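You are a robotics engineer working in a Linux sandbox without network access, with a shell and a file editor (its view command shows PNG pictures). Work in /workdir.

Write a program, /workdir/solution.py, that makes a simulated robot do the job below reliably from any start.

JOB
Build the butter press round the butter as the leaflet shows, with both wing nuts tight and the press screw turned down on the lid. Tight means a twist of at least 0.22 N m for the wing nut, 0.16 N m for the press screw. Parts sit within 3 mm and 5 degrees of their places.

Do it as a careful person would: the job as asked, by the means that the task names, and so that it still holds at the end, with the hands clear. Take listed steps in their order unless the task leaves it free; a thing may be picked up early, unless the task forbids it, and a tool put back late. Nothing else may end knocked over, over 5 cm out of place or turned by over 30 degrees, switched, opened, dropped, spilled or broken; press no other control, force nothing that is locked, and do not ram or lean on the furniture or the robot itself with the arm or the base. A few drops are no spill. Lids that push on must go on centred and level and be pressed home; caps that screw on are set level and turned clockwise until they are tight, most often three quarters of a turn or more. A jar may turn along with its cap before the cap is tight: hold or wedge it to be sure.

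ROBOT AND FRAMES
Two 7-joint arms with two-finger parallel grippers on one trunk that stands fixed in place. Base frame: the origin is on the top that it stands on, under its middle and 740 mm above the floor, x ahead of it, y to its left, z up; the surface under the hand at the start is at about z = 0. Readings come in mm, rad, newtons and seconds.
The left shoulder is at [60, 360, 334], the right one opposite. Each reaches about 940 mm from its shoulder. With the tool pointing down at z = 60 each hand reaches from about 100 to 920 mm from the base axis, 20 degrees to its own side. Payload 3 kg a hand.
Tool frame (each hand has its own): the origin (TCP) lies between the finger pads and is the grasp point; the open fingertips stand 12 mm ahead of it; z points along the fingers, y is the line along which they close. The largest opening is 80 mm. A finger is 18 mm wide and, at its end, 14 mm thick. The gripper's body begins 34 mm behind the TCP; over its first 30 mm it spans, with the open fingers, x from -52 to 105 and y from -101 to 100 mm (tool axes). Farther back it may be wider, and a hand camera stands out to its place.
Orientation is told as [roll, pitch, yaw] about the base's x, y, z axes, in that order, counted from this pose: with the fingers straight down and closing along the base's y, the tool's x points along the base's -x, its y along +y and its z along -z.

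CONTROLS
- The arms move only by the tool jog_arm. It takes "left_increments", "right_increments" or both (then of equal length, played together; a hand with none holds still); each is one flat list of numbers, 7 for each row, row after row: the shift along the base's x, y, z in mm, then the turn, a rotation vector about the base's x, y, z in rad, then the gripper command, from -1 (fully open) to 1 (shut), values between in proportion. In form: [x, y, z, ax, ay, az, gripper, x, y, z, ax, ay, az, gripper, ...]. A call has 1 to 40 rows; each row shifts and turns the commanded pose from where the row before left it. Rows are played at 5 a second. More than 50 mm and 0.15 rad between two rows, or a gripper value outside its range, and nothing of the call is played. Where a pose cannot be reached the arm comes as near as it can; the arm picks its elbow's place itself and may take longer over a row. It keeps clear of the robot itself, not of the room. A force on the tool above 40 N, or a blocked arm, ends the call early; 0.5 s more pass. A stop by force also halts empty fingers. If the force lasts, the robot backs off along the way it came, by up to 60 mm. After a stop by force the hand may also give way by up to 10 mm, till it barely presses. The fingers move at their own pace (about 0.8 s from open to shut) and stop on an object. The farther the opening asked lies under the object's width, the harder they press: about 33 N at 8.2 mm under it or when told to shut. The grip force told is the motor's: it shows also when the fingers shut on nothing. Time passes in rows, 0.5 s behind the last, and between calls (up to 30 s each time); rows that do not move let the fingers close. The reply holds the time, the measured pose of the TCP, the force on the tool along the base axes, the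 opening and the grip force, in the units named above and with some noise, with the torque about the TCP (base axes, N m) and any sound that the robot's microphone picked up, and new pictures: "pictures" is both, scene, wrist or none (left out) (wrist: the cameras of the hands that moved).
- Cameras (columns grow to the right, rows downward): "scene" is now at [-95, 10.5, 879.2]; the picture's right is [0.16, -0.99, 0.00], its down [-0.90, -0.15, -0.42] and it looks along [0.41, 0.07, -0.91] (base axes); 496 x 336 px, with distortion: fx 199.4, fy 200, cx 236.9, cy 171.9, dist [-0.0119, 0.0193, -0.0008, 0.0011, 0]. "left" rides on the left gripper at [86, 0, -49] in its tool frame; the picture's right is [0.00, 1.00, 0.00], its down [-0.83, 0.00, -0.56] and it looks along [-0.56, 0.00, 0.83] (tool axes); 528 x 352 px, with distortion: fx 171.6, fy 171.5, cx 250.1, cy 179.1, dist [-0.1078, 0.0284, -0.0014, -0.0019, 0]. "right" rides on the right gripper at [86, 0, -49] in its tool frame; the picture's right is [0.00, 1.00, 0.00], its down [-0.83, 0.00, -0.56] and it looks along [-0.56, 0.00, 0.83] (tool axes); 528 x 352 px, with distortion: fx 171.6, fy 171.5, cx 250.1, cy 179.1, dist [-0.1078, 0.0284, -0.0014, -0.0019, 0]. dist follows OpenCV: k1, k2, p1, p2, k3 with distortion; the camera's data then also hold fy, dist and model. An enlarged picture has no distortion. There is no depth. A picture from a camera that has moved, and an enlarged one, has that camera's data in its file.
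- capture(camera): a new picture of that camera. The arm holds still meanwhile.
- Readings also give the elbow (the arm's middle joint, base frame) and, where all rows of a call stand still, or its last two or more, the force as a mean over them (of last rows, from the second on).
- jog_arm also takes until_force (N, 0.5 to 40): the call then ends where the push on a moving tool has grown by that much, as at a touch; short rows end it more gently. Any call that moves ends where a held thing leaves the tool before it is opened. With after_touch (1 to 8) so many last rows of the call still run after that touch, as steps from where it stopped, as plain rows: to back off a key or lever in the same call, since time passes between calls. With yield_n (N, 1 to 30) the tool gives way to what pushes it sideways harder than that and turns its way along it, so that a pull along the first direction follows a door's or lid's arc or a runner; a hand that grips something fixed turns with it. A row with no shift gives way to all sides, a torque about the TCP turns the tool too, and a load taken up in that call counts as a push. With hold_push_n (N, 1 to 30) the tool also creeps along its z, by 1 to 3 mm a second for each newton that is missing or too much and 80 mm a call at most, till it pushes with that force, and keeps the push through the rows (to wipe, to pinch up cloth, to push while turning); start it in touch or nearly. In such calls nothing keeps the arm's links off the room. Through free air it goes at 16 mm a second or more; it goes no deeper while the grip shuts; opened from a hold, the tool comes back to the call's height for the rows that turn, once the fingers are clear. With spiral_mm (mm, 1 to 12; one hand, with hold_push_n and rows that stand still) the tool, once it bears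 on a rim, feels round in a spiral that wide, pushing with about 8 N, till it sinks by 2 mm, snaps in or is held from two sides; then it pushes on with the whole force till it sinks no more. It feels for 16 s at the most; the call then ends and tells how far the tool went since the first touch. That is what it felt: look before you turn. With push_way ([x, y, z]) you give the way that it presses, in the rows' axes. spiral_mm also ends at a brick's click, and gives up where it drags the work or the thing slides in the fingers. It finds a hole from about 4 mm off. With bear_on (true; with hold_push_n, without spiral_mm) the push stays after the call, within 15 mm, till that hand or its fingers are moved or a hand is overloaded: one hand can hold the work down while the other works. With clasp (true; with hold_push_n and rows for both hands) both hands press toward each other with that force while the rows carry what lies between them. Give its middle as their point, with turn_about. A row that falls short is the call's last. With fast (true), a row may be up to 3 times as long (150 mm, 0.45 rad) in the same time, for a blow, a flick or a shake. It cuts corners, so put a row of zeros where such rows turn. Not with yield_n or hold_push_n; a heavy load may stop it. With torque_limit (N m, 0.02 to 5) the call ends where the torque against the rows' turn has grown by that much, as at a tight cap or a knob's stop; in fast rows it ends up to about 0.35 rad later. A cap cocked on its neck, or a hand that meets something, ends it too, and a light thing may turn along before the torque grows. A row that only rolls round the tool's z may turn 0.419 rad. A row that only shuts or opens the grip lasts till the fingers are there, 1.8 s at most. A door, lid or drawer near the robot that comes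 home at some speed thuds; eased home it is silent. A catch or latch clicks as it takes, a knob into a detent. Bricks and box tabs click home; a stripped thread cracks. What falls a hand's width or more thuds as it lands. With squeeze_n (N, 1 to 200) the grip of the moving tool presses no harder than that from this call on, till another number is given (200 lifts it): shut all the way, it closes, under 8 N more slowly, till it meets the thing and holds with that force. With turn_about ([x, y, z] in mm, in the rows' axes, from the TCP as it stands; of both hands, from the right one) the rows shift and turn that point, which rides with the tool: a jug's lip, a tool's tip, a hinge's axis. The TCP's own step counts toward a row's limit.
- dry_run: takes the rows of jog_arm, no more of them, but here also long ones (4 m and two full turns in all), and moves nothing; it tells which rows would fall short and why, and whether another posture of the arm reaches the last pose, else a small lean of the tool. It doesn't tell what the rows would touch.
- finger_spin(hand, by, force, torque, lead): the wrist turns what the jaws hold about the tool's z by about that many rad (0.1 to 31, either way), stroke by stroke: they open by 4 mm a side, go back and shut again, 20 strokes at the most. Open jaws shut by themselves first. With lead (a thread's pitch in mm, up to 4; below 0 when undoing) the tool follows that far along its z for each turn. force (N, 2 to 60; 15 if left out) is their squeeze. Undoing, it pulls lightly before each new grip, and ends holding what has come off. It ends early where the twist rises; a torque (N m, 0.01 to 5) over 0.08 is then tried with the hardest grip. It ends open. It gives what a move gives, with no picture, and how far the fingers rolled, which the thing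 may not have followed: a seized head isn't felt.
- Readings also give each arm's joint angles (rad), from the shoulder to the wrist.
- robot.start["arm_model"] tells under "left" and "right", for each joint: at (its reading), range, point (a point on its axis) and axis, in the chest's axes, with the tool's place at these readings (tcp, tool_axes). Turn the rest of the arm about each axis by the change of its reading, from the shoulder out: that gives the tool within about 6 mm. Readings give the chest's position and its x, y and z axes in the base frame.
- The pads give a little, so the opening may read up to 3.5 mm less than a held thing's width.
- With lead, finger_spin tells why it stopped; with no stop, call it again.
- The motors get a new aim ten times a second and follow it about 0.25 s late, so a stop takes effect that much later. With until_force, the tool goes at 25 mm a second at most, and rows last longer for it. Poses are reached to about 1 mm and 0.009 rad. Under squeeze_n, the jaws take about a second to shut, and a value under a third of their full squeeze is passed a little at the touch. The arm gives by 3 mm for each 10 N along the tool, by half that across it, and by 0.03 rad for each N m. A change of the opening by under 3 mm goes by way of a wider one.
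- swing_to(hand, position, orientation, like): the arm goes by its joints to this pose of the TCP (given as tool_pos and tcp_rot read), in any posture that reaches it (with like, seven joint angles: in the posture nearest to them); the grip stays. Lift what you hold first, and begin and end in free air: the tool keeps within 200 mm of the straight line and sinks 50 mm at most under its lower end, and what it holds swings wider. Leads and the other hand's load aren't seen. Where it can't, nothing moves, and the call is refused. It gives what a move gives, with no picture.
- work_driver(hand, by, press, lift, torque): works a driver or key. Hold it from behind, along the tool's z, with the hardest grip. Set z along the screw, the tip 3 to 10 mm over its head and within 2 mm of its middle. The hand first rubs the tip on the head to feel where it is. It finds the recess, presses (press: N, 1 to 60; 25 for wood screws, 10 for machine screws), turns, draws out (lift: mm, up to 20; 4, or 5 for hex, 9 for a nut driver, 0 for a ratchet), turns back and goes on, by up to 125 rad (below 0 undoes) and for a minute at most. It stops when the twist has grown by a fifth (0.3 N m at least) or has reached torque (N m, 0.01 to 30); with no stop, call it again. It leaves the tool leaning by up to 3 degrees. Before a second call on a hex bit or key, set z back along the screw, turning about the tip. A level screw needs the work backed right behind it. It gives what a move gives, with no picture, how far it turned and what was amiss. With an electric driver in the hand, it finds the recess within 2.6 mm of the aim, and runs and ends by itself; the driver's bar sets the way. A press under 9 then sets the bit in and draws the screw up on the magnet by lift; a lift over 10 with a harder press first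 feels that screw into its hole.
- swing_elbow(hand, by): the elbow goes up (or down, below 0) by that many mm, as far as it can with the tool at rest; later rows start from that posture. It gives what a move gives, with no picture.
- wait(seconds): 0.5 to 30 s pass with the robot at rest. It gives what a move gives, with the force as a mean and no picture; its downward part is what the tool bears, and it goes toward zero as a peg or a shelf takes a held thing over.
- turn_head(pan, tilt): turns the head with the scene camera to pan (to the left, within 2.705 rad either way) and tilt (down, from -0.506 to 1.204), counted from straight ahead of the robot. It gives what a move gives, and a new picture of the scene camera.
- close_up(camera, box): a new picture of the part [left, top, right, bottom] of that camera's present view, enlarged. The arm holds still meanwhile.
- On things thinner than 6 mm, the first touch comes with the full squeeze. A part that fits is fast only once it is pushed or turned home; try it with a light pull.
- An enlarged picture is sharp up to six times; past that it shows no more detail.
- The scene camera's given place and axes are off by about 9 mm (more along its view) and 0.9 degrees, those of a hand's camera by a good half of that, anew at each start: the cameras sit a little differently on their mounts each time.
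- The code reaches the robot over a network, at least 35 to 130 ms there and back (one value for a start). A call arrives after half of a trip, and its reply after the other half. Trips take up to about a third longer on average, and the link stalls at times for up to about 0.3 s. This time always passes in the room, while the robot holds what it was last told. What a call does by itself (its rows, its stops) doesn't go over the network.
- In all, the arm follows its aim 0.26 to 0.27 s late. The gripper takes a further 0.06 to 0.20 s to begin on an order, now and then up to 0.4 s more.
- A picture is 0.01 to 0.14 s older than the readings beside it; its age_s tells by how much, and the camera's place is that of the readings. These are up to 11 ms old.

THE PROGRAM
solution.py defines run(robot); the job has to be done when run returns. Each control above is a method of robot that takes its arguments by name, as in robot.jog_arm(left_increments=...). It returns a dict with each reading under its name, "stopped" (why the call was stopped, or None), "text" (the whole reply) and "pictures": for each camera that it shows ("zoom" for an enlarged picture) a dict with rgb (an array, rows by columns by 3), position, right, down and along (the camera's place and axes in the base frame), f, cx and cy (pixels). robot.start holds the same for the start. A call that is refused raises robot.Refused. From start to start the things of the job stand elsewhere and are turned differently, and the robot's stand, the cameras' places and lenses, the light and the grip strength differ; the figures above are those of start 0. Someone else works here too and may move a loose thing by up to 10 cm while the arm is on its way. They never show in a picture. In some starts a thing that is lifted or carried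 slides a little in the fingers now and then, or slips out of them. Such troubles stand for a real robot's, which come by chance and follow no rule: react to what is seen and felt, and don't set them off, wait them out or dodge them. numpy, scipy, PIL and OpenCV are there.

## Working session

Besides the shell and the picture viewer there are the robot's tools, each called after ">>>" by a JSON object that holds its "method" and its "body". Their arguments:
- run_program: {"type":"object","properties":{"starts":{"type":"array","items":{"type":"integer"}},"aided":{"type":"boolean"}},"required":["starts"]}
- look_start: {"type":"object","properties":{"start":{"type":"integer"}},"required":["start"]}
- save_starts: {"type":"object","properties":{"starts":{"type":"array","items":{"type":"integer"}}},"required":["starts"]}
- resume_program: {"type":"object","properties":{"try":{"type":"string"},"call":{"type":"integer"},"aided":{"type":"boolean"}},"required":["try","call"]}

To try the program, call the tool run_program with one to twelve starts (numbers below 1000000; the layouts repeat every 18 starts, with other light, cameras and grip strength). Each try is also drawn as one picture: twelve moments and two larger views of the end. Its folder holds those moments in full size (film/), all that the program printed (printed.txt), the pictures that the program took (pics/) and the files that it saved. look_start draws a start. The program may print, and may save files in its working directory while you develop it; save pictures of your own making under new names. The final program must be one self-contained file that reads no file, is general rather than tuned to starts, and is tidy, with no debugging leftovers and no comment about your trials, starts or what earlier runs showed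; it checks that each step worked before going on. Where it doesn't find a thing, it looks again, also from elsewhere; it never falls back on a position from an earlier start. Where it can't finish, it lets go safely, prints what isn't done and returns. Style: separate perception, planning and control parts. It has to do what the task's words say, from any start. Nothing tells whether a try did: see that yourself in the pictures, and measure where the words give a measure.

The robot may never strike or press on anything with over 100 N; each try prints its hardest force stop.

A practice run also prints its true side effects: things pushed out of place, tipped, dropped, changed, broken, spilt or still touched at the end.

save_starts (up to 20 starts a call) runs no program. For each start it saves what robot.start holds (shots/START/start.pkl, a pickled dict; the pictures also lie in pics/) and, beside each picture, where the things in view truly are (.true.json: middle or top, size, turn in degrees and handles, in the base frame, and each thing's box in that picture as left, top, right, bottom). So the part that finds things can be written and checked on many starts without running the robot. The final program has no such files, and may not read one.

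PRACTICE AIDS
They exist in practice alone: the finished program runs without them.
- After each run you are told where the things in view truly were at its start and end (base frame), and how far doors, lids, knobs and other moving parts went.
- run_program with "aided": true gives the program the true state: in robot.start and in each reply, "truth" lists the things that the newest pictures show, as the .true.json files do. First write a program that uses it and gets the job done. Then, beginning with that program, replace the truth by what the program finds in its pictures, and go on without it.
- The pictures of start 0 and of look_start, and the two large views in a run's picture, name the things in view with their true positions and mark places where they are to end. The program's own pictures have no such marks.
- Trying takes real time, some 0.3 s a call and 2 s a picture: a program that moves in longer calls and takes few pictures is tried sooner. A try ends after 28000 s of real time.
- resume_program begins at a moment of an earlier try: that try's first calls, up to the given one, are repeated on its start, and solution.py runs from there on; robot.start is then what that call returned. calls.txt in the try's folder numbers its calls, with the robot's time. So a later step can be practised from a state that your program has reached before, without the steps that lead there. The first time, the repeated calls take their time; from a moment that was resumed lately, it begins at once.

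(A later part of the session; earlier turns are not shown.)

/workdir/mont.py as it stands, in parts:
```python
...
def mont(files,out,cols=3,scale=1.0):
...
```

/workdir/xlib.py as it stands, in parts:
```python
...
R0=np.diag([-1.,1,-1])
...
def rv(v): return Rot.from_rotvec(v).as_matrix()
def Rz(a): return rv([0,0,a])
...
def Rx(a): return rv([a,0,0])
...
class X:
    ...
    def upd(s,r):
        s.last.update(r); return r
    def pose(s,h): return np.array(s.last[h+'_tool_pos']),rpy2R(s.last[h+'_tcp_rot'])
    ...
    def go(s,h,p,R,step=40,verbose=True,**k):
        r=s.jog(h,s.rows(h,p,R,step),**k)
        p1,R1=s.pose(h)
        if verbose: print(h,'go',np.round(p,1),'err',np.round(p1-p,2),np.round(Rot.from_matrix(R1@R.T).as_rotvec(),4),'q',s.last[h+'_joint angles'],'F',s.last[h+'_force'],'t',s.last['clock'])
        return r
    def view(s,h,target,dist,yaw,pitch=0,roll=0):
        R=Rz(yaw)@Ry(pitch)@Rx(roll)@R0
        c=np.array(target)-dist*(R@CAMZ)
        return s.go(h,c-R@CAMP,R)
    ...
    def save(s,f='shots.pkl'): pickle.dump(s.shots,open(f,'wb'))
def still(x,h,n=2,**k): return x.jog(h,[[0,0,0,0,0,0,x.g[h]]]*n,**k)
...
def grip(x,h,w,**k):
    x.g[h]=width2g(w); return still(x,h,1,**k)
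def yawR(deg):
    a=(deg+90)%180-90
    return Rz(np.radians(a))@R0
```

```bash
cd /workdir; grep -v "^right go\|^left go" runs/004_start0/printed.txt | cut -c1-200; grep "^right go" runs/004_start0/printed.txt | awk 'NR%4==0' | cut -c1-150; python3 - <<'E'
import pickle,mont
S=pickle.load(open('runs/004_start0/shots.pkl','rb'))
print(len(S))
mont.mont([s['pic']['rgb'][...,::-1] for s in S[:9]],'tmp/a.png',3,1)
mont.mont([s['pic']['rgb'][...,::-1] for s in S[10:26]],'tmp/b.png',4,.9)
E
```

```text
step 0 [-0.1  0.   0. ] [-0.1  0.   0. ] [0.0, 0.0, 0.0] [ 380.4 -199.5  330.1]
step 0 [0. 0. 0.] [0. 0. 0.] [0.0, 0.0, 0.0] [ 380.4 -199.5  330.1]
step 0.5 [0. 0. 0.] [0. 0. 0.] [0.0, 0.0, 0.0] [ 380.4 -199.5  330.1]
step 0.5 [0. 0. 0.] [0. 0. 0.] [0.0, 0.0, 0.0] [ 380.4 -199.5  330.1]
step 1 [ 1.6 -0.8  0.1] [ 1.6 -0.7  0.1] [0.0, 0.0, 0.0] [ 382.  -200.2  330.2]
step 1 [ 0.8  0.3 -1.2] [ 0.7  0.4 -1.1] [0.0, 0.0, 0.0] [ 382.7 -199.8  329.1]
step 2 [ 2.1  0.1 -0.1] [ 2.1  0.2 -0.1] [0.0, 0.0, 0.0] [ 384.8 -199.6  329. ]
step 2 [ 2.3 -0.8  0.1] [ 2.2 -0.7  0.2] [0.0, 0.0, 0.0] [ 387.  -200.3  329.2]
step 5 [ 5.  -0.1  0.4] [4.6 0.3 0.5] [0.0, 0.0, 0.0] [ 391.6 -200.   329.7]
step 5 [ 5.2 -0.2  0.4] [ 5.2 -0.2  0.4] [0.0, 0.0, 0.0] [ 396.8 -200.2  330.1]
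step -5 [-5.2  0.3 -0.3] [-5.   0.3 -0.2] [0.0, 0.0, 0.0] [ 391.8 -199.9  329.9]
step -5 [-5.1 -0.1 -0.2] [-5.  -0.2 -0.3] [0.0, 0.0, 0.0] [ 386.8 -200.1  329.6]
step -1 [0. 0. 0.] [0. 0. 0.] [0.0, 0.0, 0.0] [ 386.8 -200.1  329.6]
step -1 [-1.1  0.1 -0.1] [-1.1  0.  -0.1] [0.0, 0.0, 0.0] [ 385.7 -200.1  329.5]
step -0.3 [-1.1 -0.1  0.1] [-1.1 -0.1  0. ] [0.0, 0.0, 0.0] [ 384.6 -200.2  329.5]
step -0.3 [0.  0.  0.1] [0. 0. 0.] [0.0, 0.0, 0.0] [ 384.6 -200.2  329.5]
0.0 25.9
brass clamp 0.1 25.5 [0.0, 0.4, 0.0]
[0.3, -0.8, -0.3] [0.02, 0.01, 0.0]
pressing lid 0.1 24.7 [0.1, -0.4, 0.2]
[-0.5, -0.8, -1.1] [-0.01, -0.02, -0.01]
short mould end 0.0 23.1 [-0.4, -0.1, -1.1]
[0.1, -0.5, -0.5] [0.02, 0.03, 0.02]
press screw 0.0 24.0 [-0.6, 1.3, 0.5]
[-0.8, 0.5, 0.1] [-0.03, 0.01, 0.03]
STOP stopped in row 4 (right hand): the force on the tool changed by as much as was asked; the commanded pose now lies on the row's line, as far along as the tool got
crossbar 34.1 33.3 [1.0, 0.8, 0.2]
STOP stopped in row 4 (right hand): the held thing left the tool; the commanded pose is now the measured one
[0.2, 0.5, -0.2] [0.02, 0.03, -0.01]
STOP stopped in row 6 (right hand): the force on the tool changed by as much as was asked; the commanded pose now lies on the row's line, as far along as the tool got
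right go [360.   0. 290.] err [-0.2  0.4  0.3] [ 0.002 -0.002  0.003] q [0.539, -0.195, 0.332, 2.395, 0.079, 0.932, -0.756] F [1.1, 0.9, -0.4] t 43.1
right go [ 357. -133.   74.] err [ -0.3 132.4 215.7] [-0.0014 -0.0039 -0.9726] q [2.672, -1.719, -1.127, 2.269, -1.395, 2.007, -3.646] F [-0.6, -0.1, 
right go [360.   0. 350.] err [ -5.4  -1.7 -59.2] [-0.0017 -0.0038 -0.834 ] q [2.674, -1.724, -1.121, 2.274, -1.393, 2.014, -3.639] F [-0.1, 0.2, -0.4
right go [355.9  -1.8 312.8] err [ 0.6 -0.5 -0.2] [ 0.0053 -0.0073  0.005 ] q [2.683, -1.686, -1.084, 2.248, -1.356, 2.019, -3.648] F [0.3, -0.4, 0.2]
right go [ 366. -233.  290.] err [ 0.   0.4 -0.2] [ 0.0025 -0.0014  0.0055] q [1.782, -1.614, -1.058, 2.665, -1.126, 1.838, -3.643] F [-0.1, 0.0, -0.6
right go [ 364.5 -229.9  290. ] err [0.3 1.  1. ] [ 0.0032 -0.0043  0.0011] q [1.765, -1.543, -1.052, 2.665, -1.096, 1.785, -3.634] F [0.3, 0.4, 0.7] 
right go [ 364.5 -229.9  290. ] err [ 0.5  0.4 -0.2] [ 0.    -0.     0.001] q [1.822, -1.637, -1.054, 2.655, -1.134, 1.878, -3.597] F [0.5, -0.9, 0.8]
right go [ 364.5 -229.9  290. ] err [ 0.2 -0.1 -0.9] [ 0.0005 -0.0019  0.001 ] q [1.756, -1.532, -1.056, 2.667, -1.091, 1.777, -3.643] F [0.7, 0.5, -0
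right go [ 371.5 -223.   317.7] err [-0.1  0.2  0.7] [ 0.0004 -0.0009  0.    ] q [1.93, -1.672, -0.986, 2.58, -1.117, 1.972, -3.646] F [-0.2, -0.5, 0.
right go [360.   0. 350.] err [   9.3 -215.4  -56.8] [-0.4036  0.5722 -1.9288] q [1.946, -1.717, -1.047, 2.611, -1.182, 1.981, -3.643] F [0.1, 0.6, 0.
right go [ 371.5 -223.   285.7] err [-0.9  1.  -0.3] [ 0.0001 -0.0032 -0.005 ] q [1.895, -1.719, -1.066, 2.637, -1.199, 1.953, -3.644] F [-0.8, 0.4, -
right go [ 479. -276.   74.] err [ -1.2   3.2 118.9] [-0.0061  0.0016 -0.012 ] q [1.785, -1.726, -1.368, 2.489, -1.506, 1.824, -3.644] F [-0.3, -0.2, 
right go [360.   0. 350.] err [ 110.8 -254.3  -56.4] [ 2.10e-03 -7.40e-03 -2.99e+00] q [1.95, -1.723, -1.103, 2.391, -1.328, 2.002, -3.648] F [0.2, -0
right go [ 477.8 -272.8  217.9] err [ 0.  -0.1  0.2] [0.003  0.0002 0.005 ] q [1.796, -1.676, -1.311, 2.471, -1.431, 1.819, -3.648] F [0.2, -0.2, 0.4]
right go [463.  74.  56.] err [-0.2 -0.2 -1. ] [-0.0005  0.003   0.0021] q [2.857, -1.274, -1.904, 1.936, -1.389, 1.164, -0.166] F [0.1, -0.1, 0.0] t 
right go [360.   0. 350.] err [-0.6 -1.3 -0.9] [ 0.002 -0.    -0.002] q [2.302, -0.859, -1.162, 2.246, -0.785, 1.395, 1.491] F [0.0, 0.4, -0.6] t 168.
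right go [463.2  74.3  50.8] err [0.7 0.3 0.5] [-0.0015 -0.0033 -0.001 ] q [2.831, -1.377, -1.845, 1.93, -1.491, 1.25, -0.145] F [-0.3, 0.7, 0.2] t 18
30
```

View /workdir/tmp/a.png

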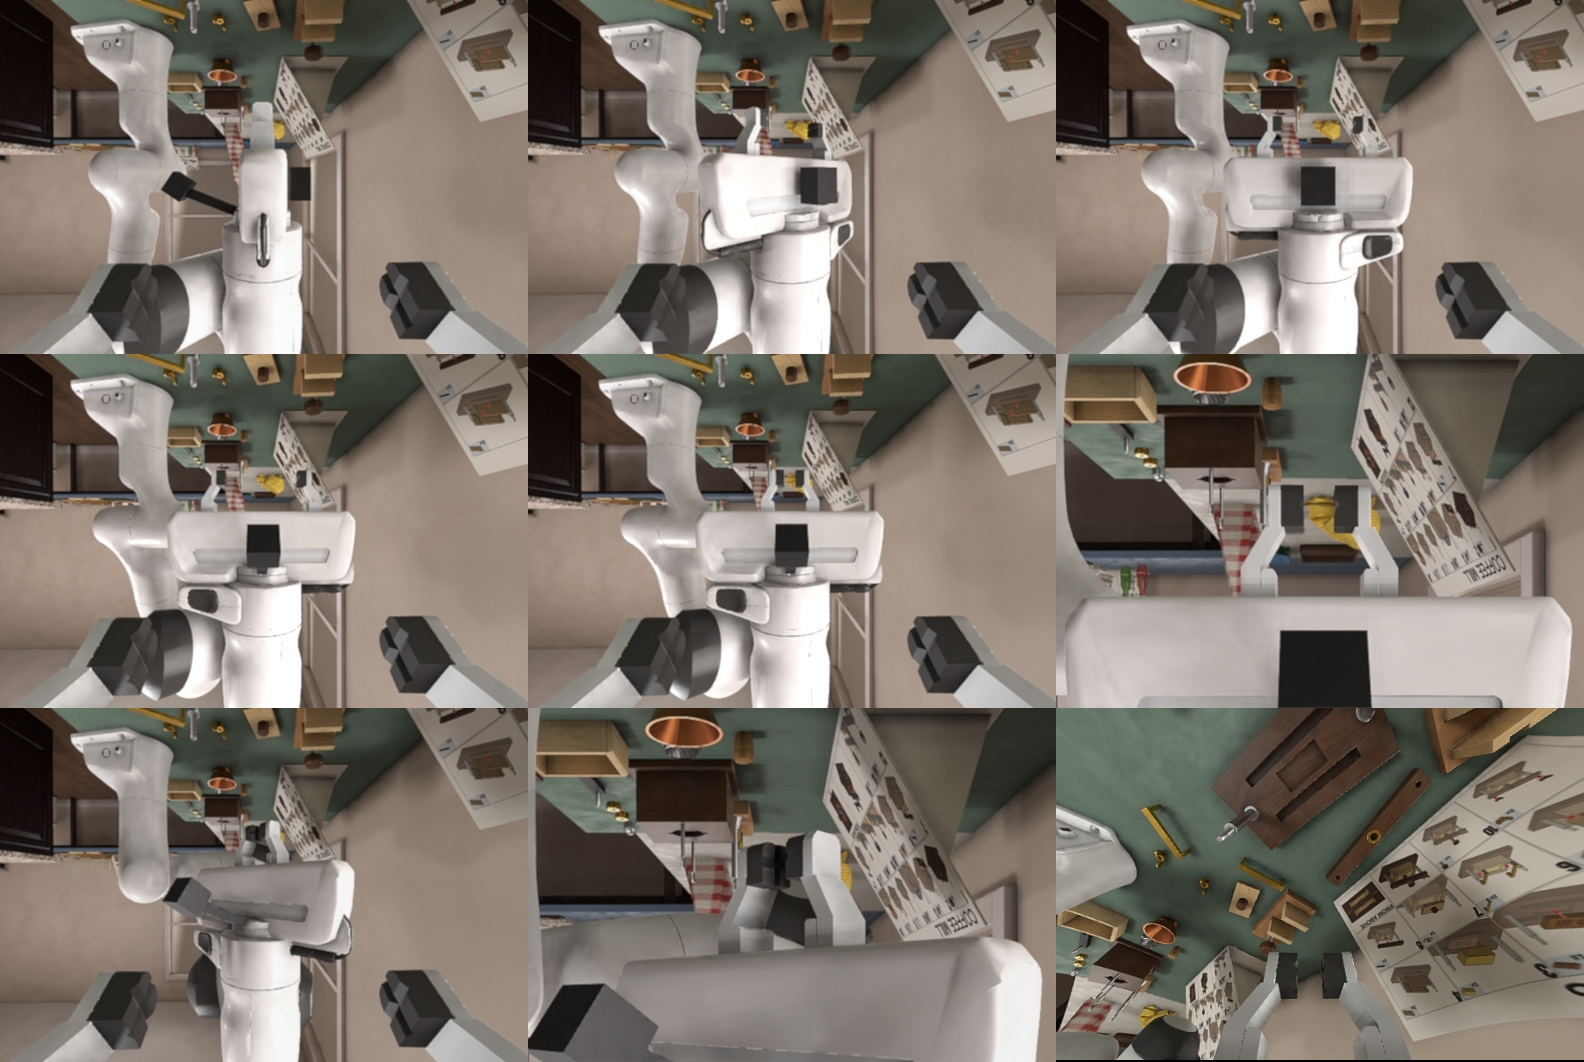

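View /workdir/tmp/b.png

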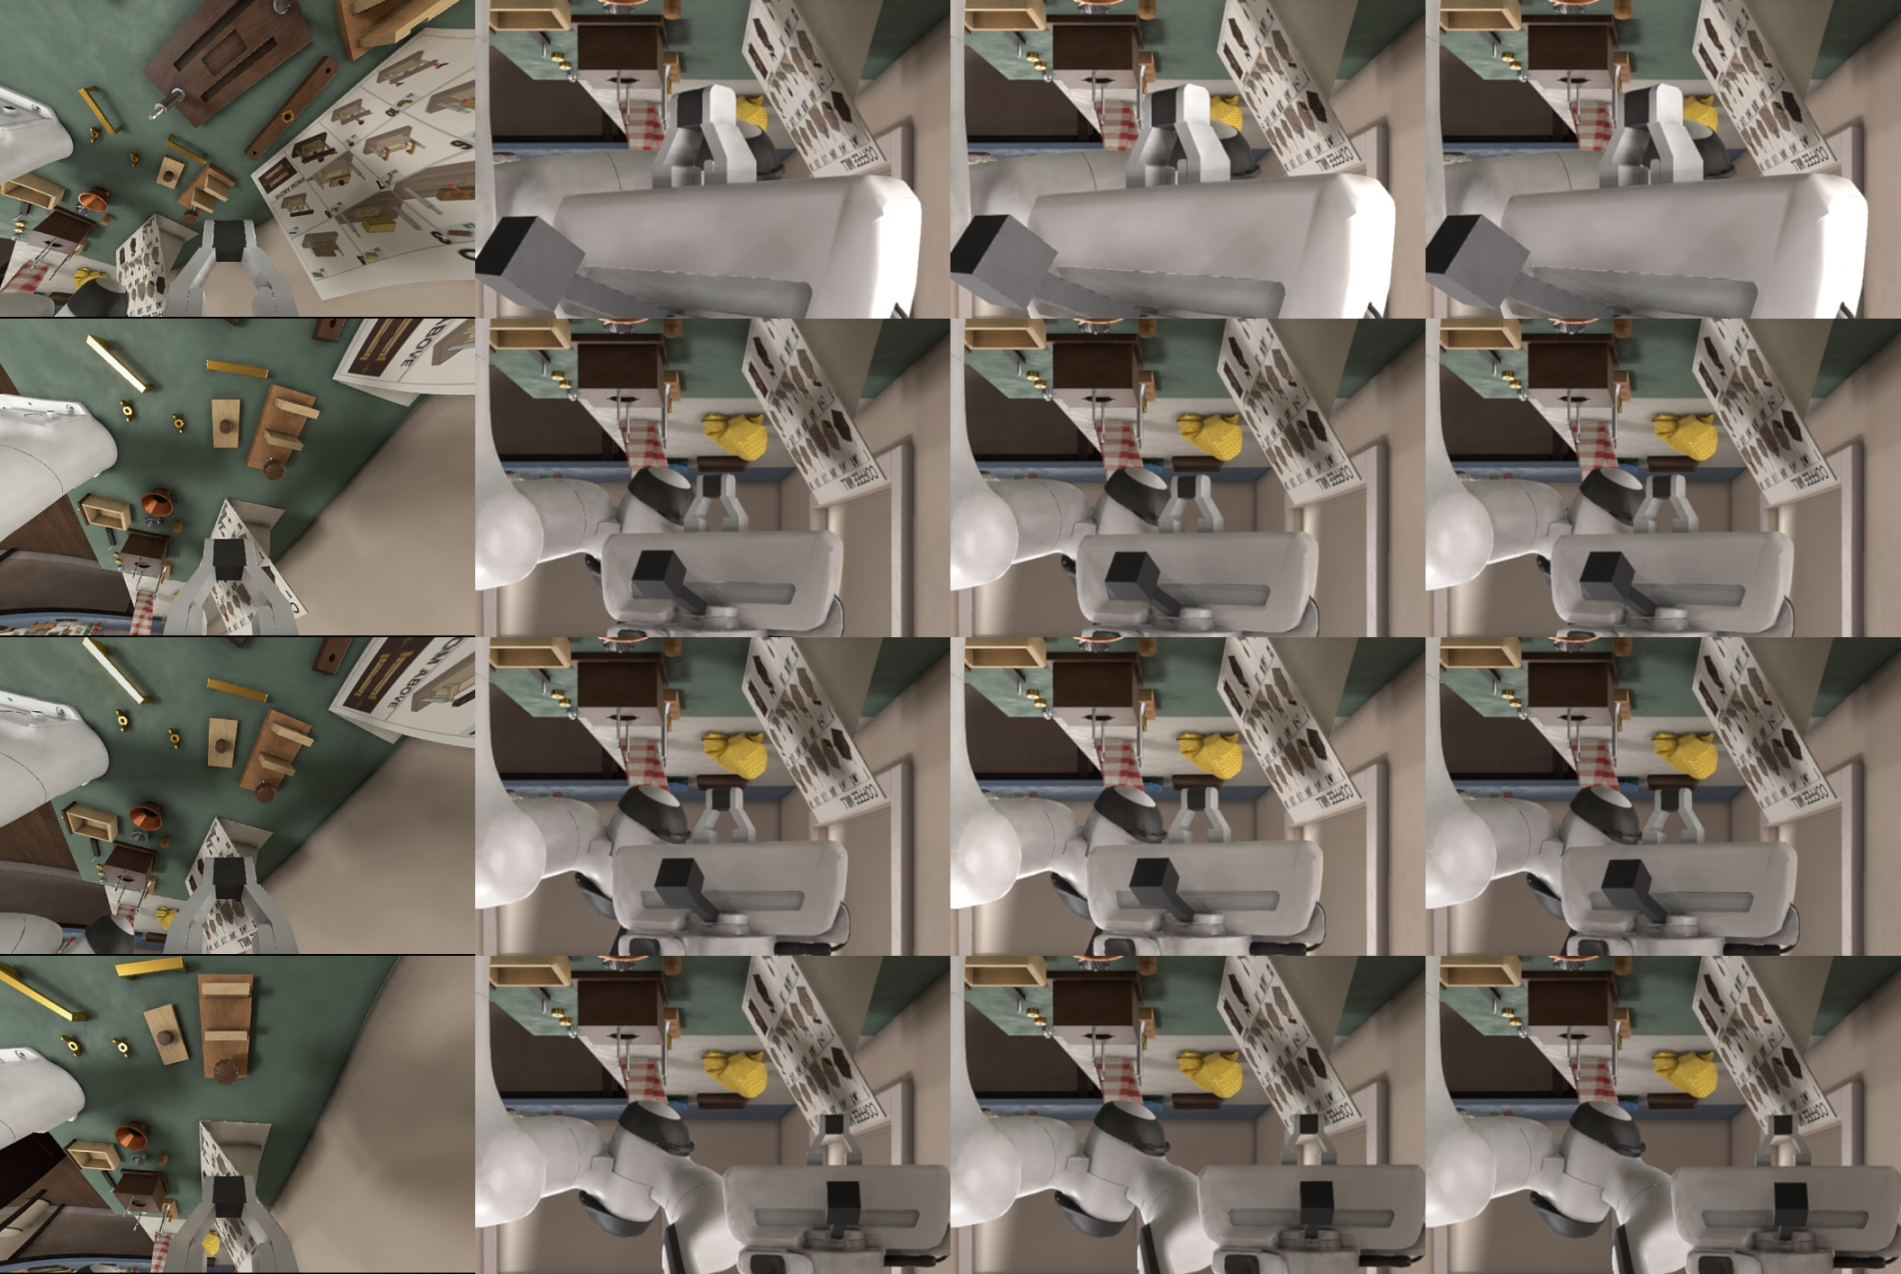

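```bash
cd /workdir; cat > vis0.py <<'E'
import numpy as np, cv2, pickle
from scipy.spatial.transform import Rotation as Rot
from scipy.optimize import least_squares
from xlib import *
class Shape:
    def __init__(s): s.seg=[]; s.boxes=[]; s.cyls=[]; s.sil=[]
    def line(s,a,b,n=None):
        a=np.array(a,float);b=np.array(b,float); s.seg.append(('l',a,b,n or 12)); return s
    def loop(s,pts,n=None):
        for a,b in zip(pts,pts[1:]+pts[:1]): s.line(a,b,n)
        return s
    def rect(s,x0,x1,y0,y1,z,n=None): return s.loop([(x0,y0,z),(x1,y0,z),(x1,y1,z),(x0,y1,z)],n)
    def box(s,x0,x1,y0,y1,z0,z1,edges=True,bottom=True,n=None):
        s.boxes.append((np.array([x0,y0,z0]),np.array([x1,y1,z1])))
        if edges:
            s.rect(x0,x1,y0,y1,z1,n)
            if bottom: s.rect(x0,x1,y0,y1,z0,n)
            for x in(x0,x1):
                for y in(y0,y1): s.line((x,y,z0),(x,y,z1),5)
        return s
    def circle(s,x,y,z,r): s.seg.append(('c',np.array([x,y,z]),r,24)); return s
    def cyl(s,x,y,r,z0,z1,top=True,bottom=False,sil=True):
        s.cyls.append((x,y,r,z0,z1))
        if top: s.circle(x,y,z1,r)
        if bottom: s.circle(x,y,z0,r)
        if sil: s.sil.append((x,y,r,z0,z1))
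        return s
    def samples(s,cam):
        P=[];T=[]
        for k,a,b,n in s.seg:
            t=(np.arange(n)+1)/(n+1)
            if k=='l': P.append(a+t[:,None]*(b-a)); T.append(np.tile((b-a)/np.linalg.norm(b-a),(n,1)))
            else:
                an=np.arange(n)/n*2*np.pi; P.append(a+b*np.c_[np.cos(an),np.sin(an),0*an]); T.append(np.c_[-np.sin(an),np.cos(an),0*an])
        for x,y,r,z0,z1 in s.sil:
            d=np.hypot(cam[0]-x,cam[1]-y); a0=np.arctan2(cam[1]-y,cam[0]-x); da=np.arccos(min(1,r/d)); t=(np.arange(8)+1)/9
            for sg in(-1,1):
                P.append(np.c_[np.full(8,x+r*np.cos(a0+sg*da)),np.full(8,y+r*np.sin(a0+sg*da)),z0+t*(z1-z0)]); T.append(np.tile([0,0,1.],(8,1)))
        return np.vstack(P),np.vstack(T)
    def hides(s,P,cam,e=.25):
        D=cam-P; D[np.abs(D)<1e-9]=1e-9; h=np.zeros(len(P),bool)
        for lo,hi in s.boxes:
            a=(lo+e-P)/D;b=(hi-e-P)/D
            h|=np.maximum(np.minimum(a,b).max(1),0)<np.minimum(np.maximum(a,b).min(1),1)
        for x,y,r,z0,z1 in s.cyls:
            q=P[:,:2]-[x,y]; A=(D[:,:2]**2).sum(1);B=(q*D[:,:2]).sum(1);C=(q*q).sum(1)-(r-e)**2; disc=B*B-A*C; sq=np.sqrt(np.maximum(disc,0))
            a=(z0+e-P[:,2])/D[:,2]; b=(z1-e-P[:,2])/D[:,2]
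            h|=(disc>0)&(np.maximum.reduce([(-B-sq)/A,np.minimum(a,b),0*a])<np.minimum.reduce([(-B+sq)/A,np.maximum(a,b),0*a+1]))
        return h
class View:
    def __init__(s,pic):
        s.rgb=pic['rgb']; s.f=pic['f']; s.fy=pic.get('fy',s.f); s.c=np.array([pic['cx'],pic['cy']])
        if 'dist' in pic: s.rgb=cv2.undistort(s.rgb,np.array([[s.f,0,s.c[0]],[0,s.fy,s.c[1]],[0,0,1]]),np.array(pic['dist']))
        s.p0=np.array(pic['position']); s.C0=Rot.from_matrix(np.array([pic['right'],pic['down'],pic['along']]).T).as_matrix()
        s.img=cv2.GaussianBlur(s.rgb.astype(np.float32),(0,0),.7)
    def cam(s,cal): return s.p0+s.C0@cal[:3], s.C0@rv(cal[3:6]/1000)
    def proj(s,P,cal):
        p,C=s.cam(cal); Q=(P-p)@C
        return Q[:,:2]/Q[:,2:]*[s.f,s.fy]*(1+cal[6]/1000)+s.c+cal[7:9]
    def search(s,uv,n,rng):
        o=np.arange(-rng,rng+.01,.5); t=np.c_[-n[:,1],n[:,0]]
        pr=0
        for k in(-2,0,2):
            g=(uv+k*t)[:,None]+o[None,:,None]*n[:,None]
            pr=pr+cv2.remap(s.img,g[...,0].astype(np.float32),g[...,1].astype(np.float32),cv2.INTER_LINEAR)/3
        G=np.linalg.norm(pr[:,2:]-pr[:,:-2],axis=2); o=o[1:-1]
        pk=(G[:,1:-1]>G[:,:-2])&(G[:,1:-1]>=G[:,2:])
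        sc=np.where(pk,G[:,1:-1]*np.exp(-.5*(o[1:-1]/(rng*.6))**2),0); k=sc.argmax(1)+1; i=np.arange(len(k))
        a,b,c=G[i,k-1],G[i,k],G[i,k+1]
        return o[k]+.25*(a-c)/np.minimum(a-2*b+c,-1e-6), np.where(sc.max(1)>0,b,0)
def bundle(items,params,free,rngs=(14,10,6,4,3,3),verbose=True,priors={}):
    """items: (view,hand,fn) fn(params)->(shape,R,t)"""
    def cal(pp,h): return np.array([pp.get(h+k,0) for k in('x','y','z','a','b','c')]+[pp.get(k,0) for k in('f','u0','v0')])
    pp=dict(params)
    for rng in rngs:
        obs=[]
        for v,h,fn in items:
            sh,R,t=fn(pp); c=cal(pp,h); cam=R.T@(v.cam(c)[0]-t); P,T=sh.samples(cam); ok=~sh.hides(P,cam)
            uv=v.proj(P@R.T+t,c); d=v.proj((P+.1*T)@R.T+t,c)-uv; d/=np.linalg.norm(d,axis=1)[:,None]+1e-9; n=np.c_[d[:,1],-d[:,0]]
            H,W=v.rgb.shape[:2]; ok&=(uv[:,0]>6)&(uv[:,0]<W-6)&(uv[:,1]>6)&(uv[:,1]<H-6)
            o,g=v.search(uv,n,rng); ok&=g>4
            obs.append((ok,(uv+o[:,None]*n)[ok],n[ok]))
        def res(x,split=False):
            q=dict(pp); q.update(zip(free,x)); out=[]; cache={}
            for (v,h,fn),(ok,m,n) in zip(items,obs):
                if fn not in cache: cache[fn]=fn(q)
                sh,R,t=cache[fn]; c=cal(q,h); P,T=sh.samples(R.T@(v.cam(c)[0]-t))
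                out.append(((v.proj(P[ok]@R.T+t,c)-m)*n).sum(1))
            return out if split else np.concatenate(out+[np.array([(q[k]-params.get(k,0))*.02 for k in free])])
        r=least_squares(res,[pp.get(k,0) for k in free],loss='cauchy',f_scale=rng/6,max_nfev=6)
        pp.update(zip(free,r.x))
    if verbose: print({k:round(float(pp[k]),2) for k in free}); print('med res',[round(float(np.median(np.abs(o))),2) for o in res(r.x,True)])
    ims=[]
    for v,h,fn in items:
        sh,R,t=fn(pp); c=cal(pp,h); cam=R.T@(v.cam(c)[0]-t); P,T=sh.samples(cam); ok=~sh.hides(P,cam)
        im=np.ascontiguousarray(cv2.resize(v.rgb[...,::-1],None,fx=2,fy=2,interpolation=cv2.INTER_CUBIC))
        for u in v.proj(P[ok]@R.T+t,c): cv2.circle(im,tuple(int(a) for a in np.clip((u+.5)*2-.5,-1e4,1e4)*16),20,(0,255,0),-1,cv2.LINE_AA,4)
        ims.append(im)
    return pp,ims
E
cat > ba1.py <<'E'
from vis0 import *; import mont
S=pickle.load(open('runs/003_start0/shots.pkl','rb'))
def board(p):
    s=Shape(); H=p['H']; s.box(-130,130,-70,70,0,H,bottom=False,n=20)
    for g in(-1,1):
        s.rect(-p['sl'],p['sl'],g*p['s0'],g*p['s1'],H)
        s.cyl(g*p['px'],0,p['pr'],H,p['ph']); s.cyl(g*p['px'],0,p['sr'],p['ph'],156,top=False); s.circle(g*p['px'],0,H+p['wh'],p['wr'])
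    s.rect(-p['kl'],p['kl'],-p['kw'],p['kw'],H)
    return s,Rz(np.radians(p['Ya'])),np.array([p['X'],p['Y'],0])
P=dict(H=22,sl=79,s0=27,s1=42,px=110,pr=8,ph=128,sr=4,wh=2,wr=12,kl=36,kw=18,X=291,Y=64,Ya=-100)
items=[(View(s['pic']),'r',board) for s in S[:15] if s['box'] is not None]
cal=['r'+k for k in 'xyzabc']
P,ims=bundle(items,P,cal+['X','Y','Ya'],rngs=(20,16,12))
P,ims=bundle(items,P,cal+'X Y Ya H sl s0 s1 px pr ph sr wh wr kl kw'.split())
mont.mont([ims[0],ims[3],ims[4],ims[6]],'tmp/a.png',2,.9)
P,ims=bundle(items,P,cal+'f u0 v0 X Y Ya H sl s0 s1 px pr ph sr wh wr kl kw'.split(),rngs=(3,3))
pickle.dump(P,open('tmp/P.pkl','wb'))
E
time python3 ba1.py
```

```text
{'rx': -9.34, 'ry': -4.34, 'rz': 11.2, 'ra': -5.63, 'rb': 29.63, 'rc': -41.55, 'X': 290.84, 'Y': 64.88, 'Ya': -97.6}
med res [0.45, 0.7, 0.63, 1.05, 0.65, 0.65, 0.42, 0.79, 1.25, 2.28]
{'rx': -3.65, 'ry': -2.53, 'rz': 7.66, 'ra': -4.91, 'rb': 11.94, 'rc': -11.73, 'X': 291.14, 'Y': 64.66, 'Ya': -99.37, 'H': 27.72, 'sl': 78.75, 's0': 26.9, 's1': 42.13, 'px': 108.15, 'pr': 8.08, 'ph': 125.44, 'sr': 3.94, 'wh': 3.04, 'wr': 12.09, 'kl': 35.78, 'kw': 17.54}
med res [0.21, 0.33, 0.31, 0.26, 0.34, 0.36, 0.23, 0.15, 0.21, 0.26]
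{'rx': -3.61, 'ry': -2.95, 'rz': 9.36, 'ra': -5.11, 'rb': 10.89, 'rc': -9.02, 'f': -6.05, 'u0': -0.58, 'v0': -0.58, 'X': 291.1, 'Y': 64.7, 'Ya': -99.52, 'H': 27.85, 'sl': 78.75, 's0': 26.92, 's1': 42.14, 'px': 108.1, 'pr': 8.04, 'ph': 125.26, 'sr': 3.98, 'wh': 3.09, 'wr': 12.09, 'kl': 35.79, 'kw': 17.55}
med res [0.24, 0.23, 0.19, 0.21, 0.2, 0.22, 0.16, 0.17, 0.16, 0.19]
real	0m39.741s
user	0m42.591s
sys	0m0.740s
```

View /workdir/tmp/a.png

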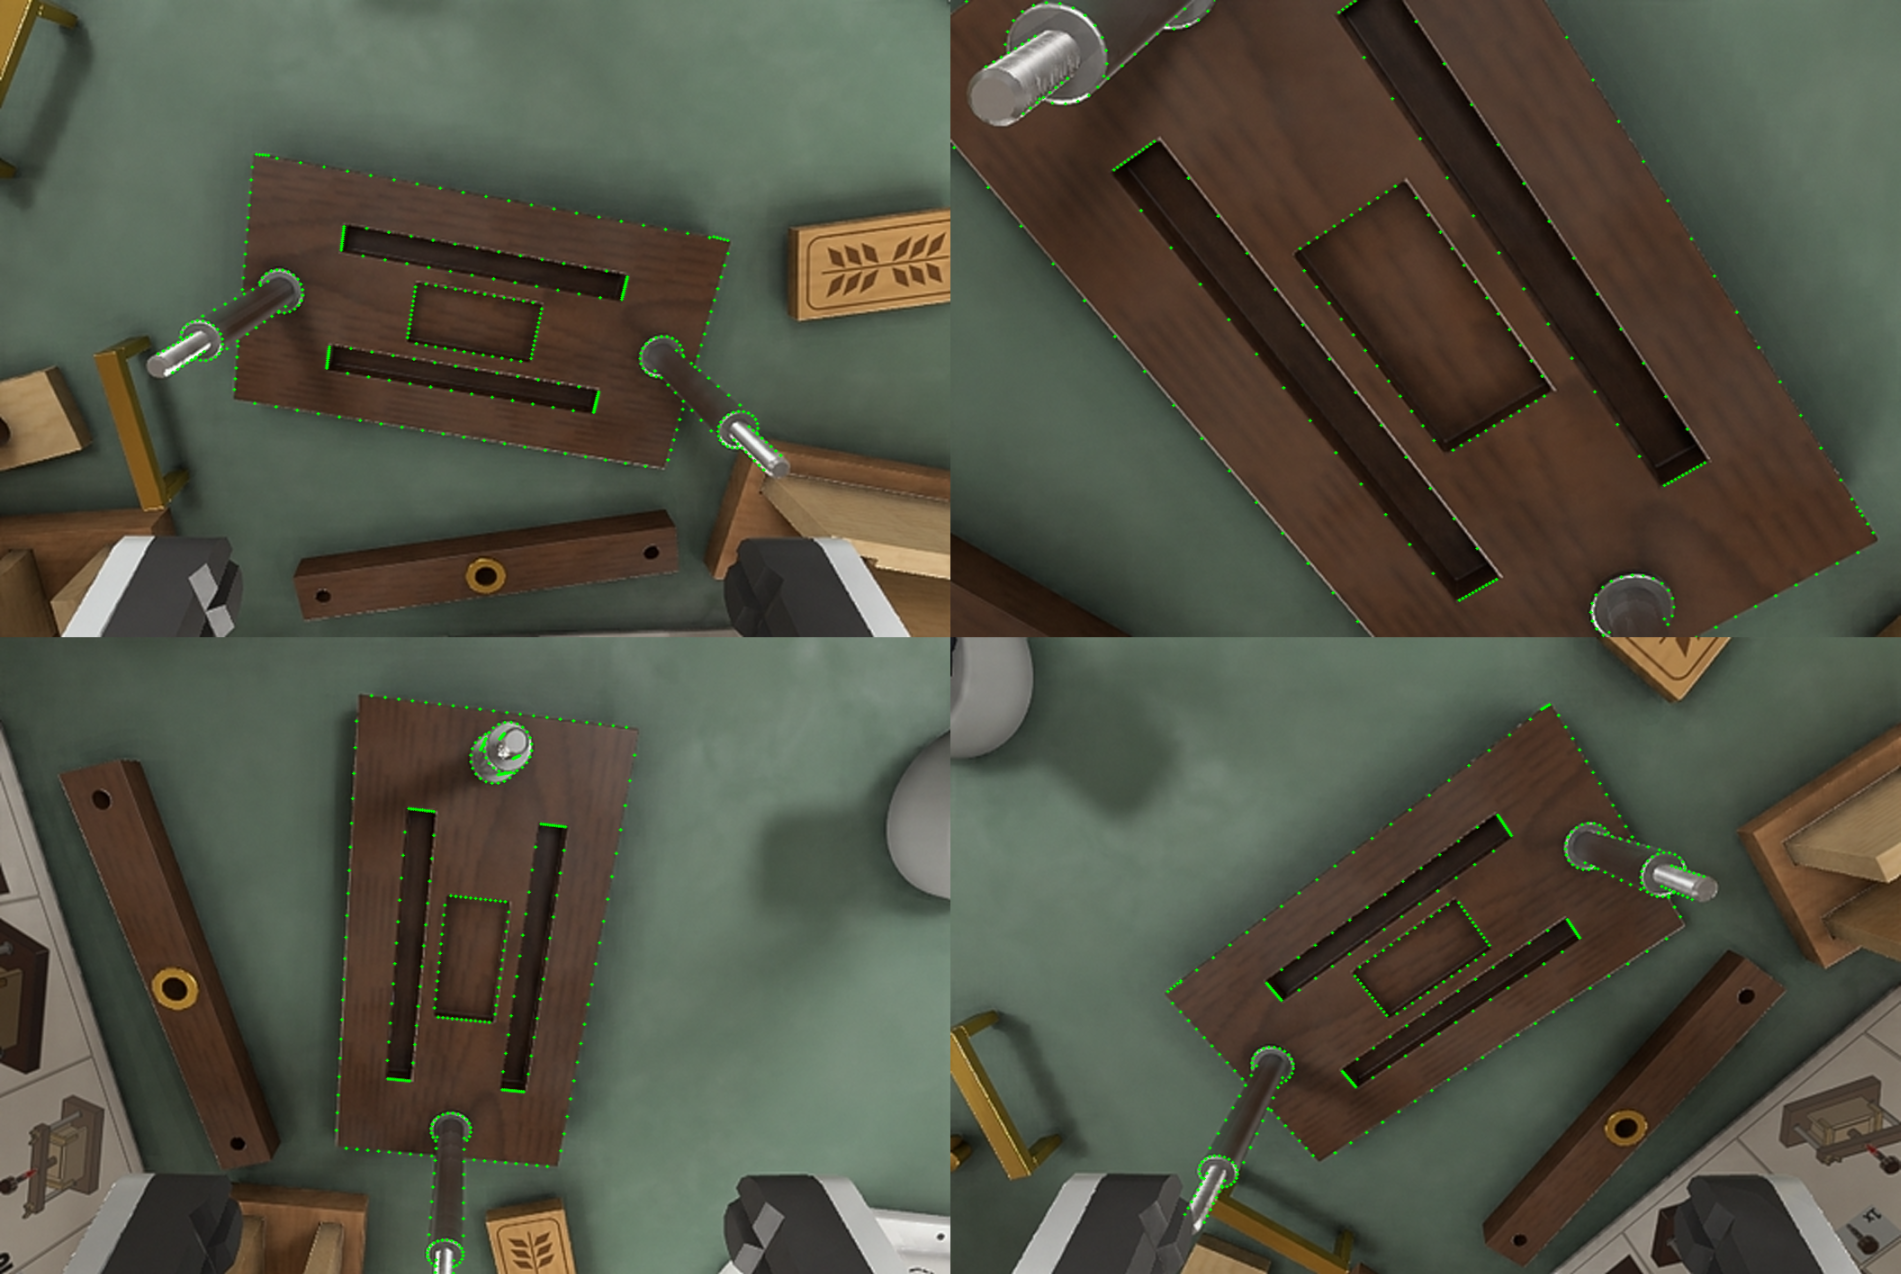

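```bash
cd /workdir; cat > e3.py <<'E'
def run(robot):
    x=X(robot); T=robot.start['truth']
    def th(n): return [t for t in T if t['name']==n]
    h='right'; o='left'
    x.go(h,[380,-200,330],R0); x.go(o,[400,330,330],R0)
    qh=x.last['right_joint angles']
    for rows in ([0,0,-100,0,0,0,-1],[0,0,-100,0,0,0,-1, -220,-40,-210,0,0,0,-1, 300,0,200,0,0,1,-1],[0,0,0,0,0,-3,-1]):
        r=robot.dry_run(right_increments=rows); print({k:v for k,v in r.items() if k!='truth'})
    for i,j in ((-130,60),(-130,130),(-40,60),(-40,130)):
        pass
    x.view(h,[565,30,85],260,0,-.4); still(x,h); x.zoom(h,1.5,'leaf')
    v=x.shots[-1]['pic']
    for c in ((150,110),(215,110),(280,110),(215,180),(280,180),(150,180)): x.zoom(h,3.8,'leaf',c)
    x.go(h,[380,-200,330],R0)
    S=np.array([360,0,300.])
    x.view(o,S+[0,0,-20],250,-1.57,-1.1); still(x,o)
    for n,i,z,w,dy,zoom in (('brass clamp',0,34,13,-90,3),('pressing lid',0,30,24,0,3),('short mould end',0,66,13,90,3),('press screw',0,74,42,0,3),('wing nut',0,14,42,90,5)):
        t=th(n)[i]; c=np.array(t['centre']); c[2]=z
        R=yawR(t['yaw']+dy+(90 if n=='pressing lid' else 0))
        grip(x,h,w+22)
        x.go(h,[c[0],c[1],290],R); x.go(h,c+[0,0,40],R); x.go(h,c,R,step=10,until_force=5)
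        grip(x,h,0); print(n,x.last['right_grip_width'],x.last['right_gripper_force'],x.last['right_force'])
        c,R=x.pose(h)
        x.go(h,c+[0,0,30],R,step=8); x.go(h,[c[0],c[1],290],R); r=still(x,h,4); print(r['right_force'],r['right_ft_torque'])
        x.zoom(h,2,n+' held',(250,240))
        for a,roll in ((0,0),(1.5,0),(0.8,.5)):
            x.go(h,S,Rx(roll)@Rz(a)@R0); still(x,h); x.zoom(o,zoom*1.3,n,(250,179)); x.shots[-1]['other']=x.pose(h)
        x.go(h,[c[0],c[1],290],R); x.go(h,c+[0,0,25],R);x.go(h,c+[0,0,25],R); x.go(h,c+[0,0,-2],R,step=5,until_force=5)
        grip(x,h,w+22); x.go(h,[c[0],c[1],290],R)
        x.go(h,[380,-200,330],R0)
        r=x.upd(robot.swing_to(hand=h,position=[380,-200,330],orientation=[0,0,0],like=qh)); print(r['text'][:80],r['right_joint angles'],qh)
        x.save()
    # plate
    x.go(o,[450,400,400],R0)
    t=th('pattern plate')[0]; c=np.array(t['centre']); c[2]=22; R=Rz(np.radians(t['yaw']+180))@R0
    grip(x,h,75); x.go(h,S,R); x.go(h,[c[0],c[1],290],R); x.go(h,c+[0,0,40],R); x.go(h,c,R,step=10,until_force=5)
    grip(x,h,0); print(x.last['right_grip_width']); x.go(h,c+[0,0,30],R,step=8); x.go(h,[c[0],c[1],290],R); x.go(h,S,R0)
    x.zoom(h,2,'plate held',(250,240))
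    x.view(o,S+[0,0,-20],250,-1.57,-1.1)
    for a,roll in ((0,0),(1.5,0),(0.8,.5)):
        x.go(h,S,Rx(roll)@Rz(a)@R0); still(x,h); x.zoom(o,3.5,'plate',(250,179)); x.shots[-1]['other']=x.pose(h)
    x.save()
    # seat the plate to learn the heights
    x.go(o,[450,400,400],R0)
    R=Rz(np.radians(80.5))@R0
    x.go(h,[291,64.6,250],R)
    x.save()
E
cat xlib.py e3.py > solution.py
```

```text
(no output)
```

>>> {"method": "run_program", "body": {"starts": [0], "aided": true}}

```text
start 0: the program ran to its end; ended at 227 s after 170 calls; force stops 0; side effects: press plate is still touched; picture: runs/005_start0/film.png
truly, at the start (base frame, mm): press board middle [291.0, 64.0, 79.0], turned -100.0 degrees; pattern plate middle [258.0, 298.0, 9.0], turned -82.0 degrees; butter block middle [237.0, 472.0, 24.0], turned -117.0 degrees; long mould side middle [409.0, 325.0, 45.0], turned -100.0 degrees; short mould end middle [471.0, -159.0, 40.0], turned -86.0 degrees; brass clamp middle [357.0, -133.0, 18.0], turned -82.0 degrees; long mould side middle [460.0, 316.0, 45.0], turned -100.0 degrees; short mould end middle [475.0, -218.0, 40.0], turned -86.0 degrees; brass clamp middle [169.0, -180.0, 18.0], turned -121.0 degrees; pressing lid middle [366.0, -233.0, 17.0], turned -74.0 degrees; crossbar middle [463.0, 74.0, 11.0], turned -81.0 degrees; wing nut middle [272.0, -255.0, 11.0], turned -57.0 degrees; wing nut middle [167.0, -255.0, 11.0], turned -70.0 degrees; press screw middle [479.0, -276.0, 44.0], turned -86.0 degrees; leaflet middle [621.0, 122.0, 133.0], turned -87.0 degrees; holding block middle [475.0, -218.0, 12.0], turned -86.0 degrees
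truly, at the end (base frame, mm): press board middle [291.0, 64.0, 79.0], turned -100.0 degrees; pattern plate middle [291.0, 66.0, 235.0], turned -100.0 degrees; butter block middle [237.0, 472.0, 24.0], turned -117.0 degrees; long mould side middle [409.0, 325.0, 45.0], turned -100.0 degrees; short mould end middle [472.0, -159.0, 40.0], turned -86.0 degrees; brass clamp middle [357.0, -134.0, 18.0], turned -82.0 degrees; long mould side middle [460.0, 316.0, 45.0], turned -100.0 degrees; brass clamp middle [169.0, -180.0, 18.0], turned -121.0 degrees; pressing lid middle [365.0, -233.0, 17.0], turned -83.0 degrees; crossbar middle [463.0, 74.0, 11.0], turned -81.0 degrees; wing nut middle [272.0, -255.0, 11.0], turned -57.0 degrees; wing nut middle [167.0, -255.0, 11.0], turned -70.0 degrees; leaflet middle [621.0, 122.0, 133.0], turned -87.0 degrees; grooved block middle [435.0, 320.0, 9.0], turned -100.0 degrees; holding block middle [475.0, -219.0, 12.0], turned -86.0 degrees
, -0.918] F [0.3, 0.5, 0.0] t 183.0
right go [ 380 -200  330] err [ 0.1  0.3 -0.2] [-0.005  0.004  0.   ] q [-0.782, -1.201, 0.979, 2.562, 0.88, 1.555, -0.309] F [0.6, -0.4, -0.2] t 184.6
clock: 187.0
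left_tool_pos: [361.1, 166.7, 302.7]
left_tcp_rot: [-0.005, -1.096, [0.286, -0.602, 0.164, 2.648, 0.106, 1.094, 0.377] [0.29, -0.6, 0.164, 2.646, 0.105, 1.093, 0.377]
left go [450 400 400] err [-0.8  0.9  1.4] [ 0.    -0.003  0.002] q [0.03, -0.532, -0.113, 2.414, -0.059, 1.255, -0.049] F [0.3, -0.1, -0.2] t 190.4
right go [360.   0. 300.] err [0.4 0.  0.3] [0.0014 0.0042 0.0016] q [0.688, -0.201, 0.182, 2.379, 0.049, 0.962, -0.874] F [-1.5, -0.1, 0.6] t 194.6
right go [258. 298. 290.] err [-1.2  0.6 -1.4] [-0.0006 -0.0031  0.0016] q [0.976, 0.494, 0.379, 1.525, -0.197, 1.159, -0.319] F [-0.2, -0.1, 0.0] t 196.8
right go [258. 298.  62.] err [1.5 0.1 0.1] [ 0.0024 -0.0027  0.0016] q [1.04, 0.808, 0.272, 1.62, -0.293, 0.75, -0.265] F [0.8, 0.5, 0.2] t 198.6
right go [258. 298.  22.] err [ 0.1 -0.7  0.3] [ 0.0024 -0.0027  0.0016] q [1.054, 0.885, 0.255, 1.597, -0.312, 0.698, -0.253] F [0.2, 0.5, 0.7] t 200.8
52.5
right go [258. 298.  52.] err [-0.5 -0.6 -0.1] [-0.0064 -0.0049 -0.0014] q [1.047, 0.827, 0.269, 1.614, -0.3, 0.745, -0.253] F [0.3, -0.5, -0.5] t 204.1
right go [258. 298. 290.] err [-1.4 -0.5  1. ] [0.     0.     0.0006] q [0.979, 0.487, 0.374, 1.531, -0.187, 1.159, -0.323] F [0.7, -0.7, 0.2] t 206.0
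right go [360.   0. 300.] err [ 1.5  0.9 -0.4] [-0.    -0.004 -0.005] q [0.709, -0.195, 0.162, 2.377, 0.035, 0.956, 0.853] F [-0.7, 0.1, -1.0] t 209.2
left go [359.9 165.3 303. ] err [ 0.33 -0.01 -0.98] [ 0.007  -0.0032  0.0042] q [1.112, -1.004, -0.983, 2.997, 0.525, 0.52, -1.721] F [0.9, 0.6, 0.2] t 212.6
right go [360.   0. 300.] err [-0.2  0.1  0.6] [ 0.     0.004 -0.002] q [0.71, -0.199, 0.161, 2.377, 0.042, 0.963, 0.846] F [0.0, 0.7, -1.2] t 213.4
right go [360.   0. 300.] err [0.9 0.6 0.7] [ 0.0023  0.0038 -0.006 ] q [0.88, -0.195, -0.005, 2.375, 0.003, 0.962, -0.621] F [-0.4, 0.3, -0.6] t 217.3
right go [360.   0. 300.] err [-0.1  0.4 -0.6] [-0.0054 -0.002   0.0023] q [0.915, -0.325, -0.084, 2.62, 0.599, 0.548, -0.44] F [0.1, 0.1, -1.2] t 220.3
left go [450 400 400] err [-1.1  1.2  0.9] [-0.001 -0.011  0.001] q [0.002, -0.536, -0.091, 2.421, -0.047, 1.246, -0.061] F [0.0, -0.1, 0.1] t 224.8
right go [291.   64.6 250. ] err [-0.1  0.3  1. ] [ 0.0069 -0.0012 -0.005 ] q [0.927, -0.086, 0.145, 2.396, 0.019, 0.824, -0.342] F [-0.1, 0.0, -0.5] t 226.6
```

```bash
cd /workdir; grep -v "^right go\|^left\|^clock" runs/005_start0/printed.txt | cut -c1-700;  python3 - <<'E'
import pickle,mont
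S=pickle.load(open('runs/005_start0/shots.pkl','rb'))
print(len(S))
mont.mont([s['pic']['rgb'][::-1,::-1,::-1] for s in S[1:7]],'tmp/a.png',3,1.1)
mont.mont([s['pic']['rgb'][::-1,::-1,::-1] for s in S[7:]],'tmp/b.png',4,.9)
E
```

```text
{'stopped': None, 'text': 'every row is in reach', 'every row is in reach': '', 'pictures': {}}
{'stopped': None, 'text': 'right hand would fall short: row 2, 3 (row 2: joint 4 at its end (1 is at the shoulder); short by 163.0 mm and 0.0 rad; another posture of the arm reaches the last pose)', 'right hand would fall short': 'row 2, 3 (row 2: joint 4 at its end (1 is at the shoulder); short by 163.0 mm and 0.0 rad; another posture of the arm reaches the last pose)', 'pictures': {}}
{'stopped': None, 'text': "right hand would fall short: row 1 (row 1: the arm would meet the robot's body; short by 0.0 mm and 0.611 rad; another posture of the arm reaches the last pose)", 'right hand would fall short': "row 1 (row 1: the arm would meet the robot's body; short by 0.0 mm and 0.611 rad; another posture of the arm reaches the last pose)", 'pictures': {}}
brass clamp 12.5 32.5 [-0.4, 0.6, 0.9]
[-1.2, 0.1, -0.8] [-0.02, -0.02, 0.01]
STOP stopped in row 6 (right hand): the force on the tool changed by as much as was asked; the commanded pose now lies on the row's line, as far along as the tool got
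pressing lid 23.0 32.7 [-0.9, -0.6, -0.3]
[-0.4, 0.6, -0.8] [-0.01, 0.01, 0.03]
STOP stopped in row 6 (right hand): the force on the tool changed by as much as was asked; the commanded pose now lies on the row's line, as far along as the tool got
short mould end 12.4 33.1 [-0.7, -0.7, -0.6]
[0.4, -0.2, -0.5] [-0.01, 0.0, -0.01]
STOP stopped in row 6 (right hand): the force on the tool changed by as much as was asked; the commanded pose now lies on the row's line, as far along as the tool got
press screw 40.3 33.0 [1.0, 0.4, 0.0]
[-0.1, -0.7, -1.0] [0.01, 0.0, 0.02]
STOP stopped in row 6 (right hand): the force on the tool changed by as much as was asked; the commanded pose now lies on the row's line, as far along as the tool got
wing nut 0.0 25.6 [-0.1, -0.5, 0.5]
[0.2, -0.7, 1.1] [0.0, 0.01, 0.03]
52.5
31
```

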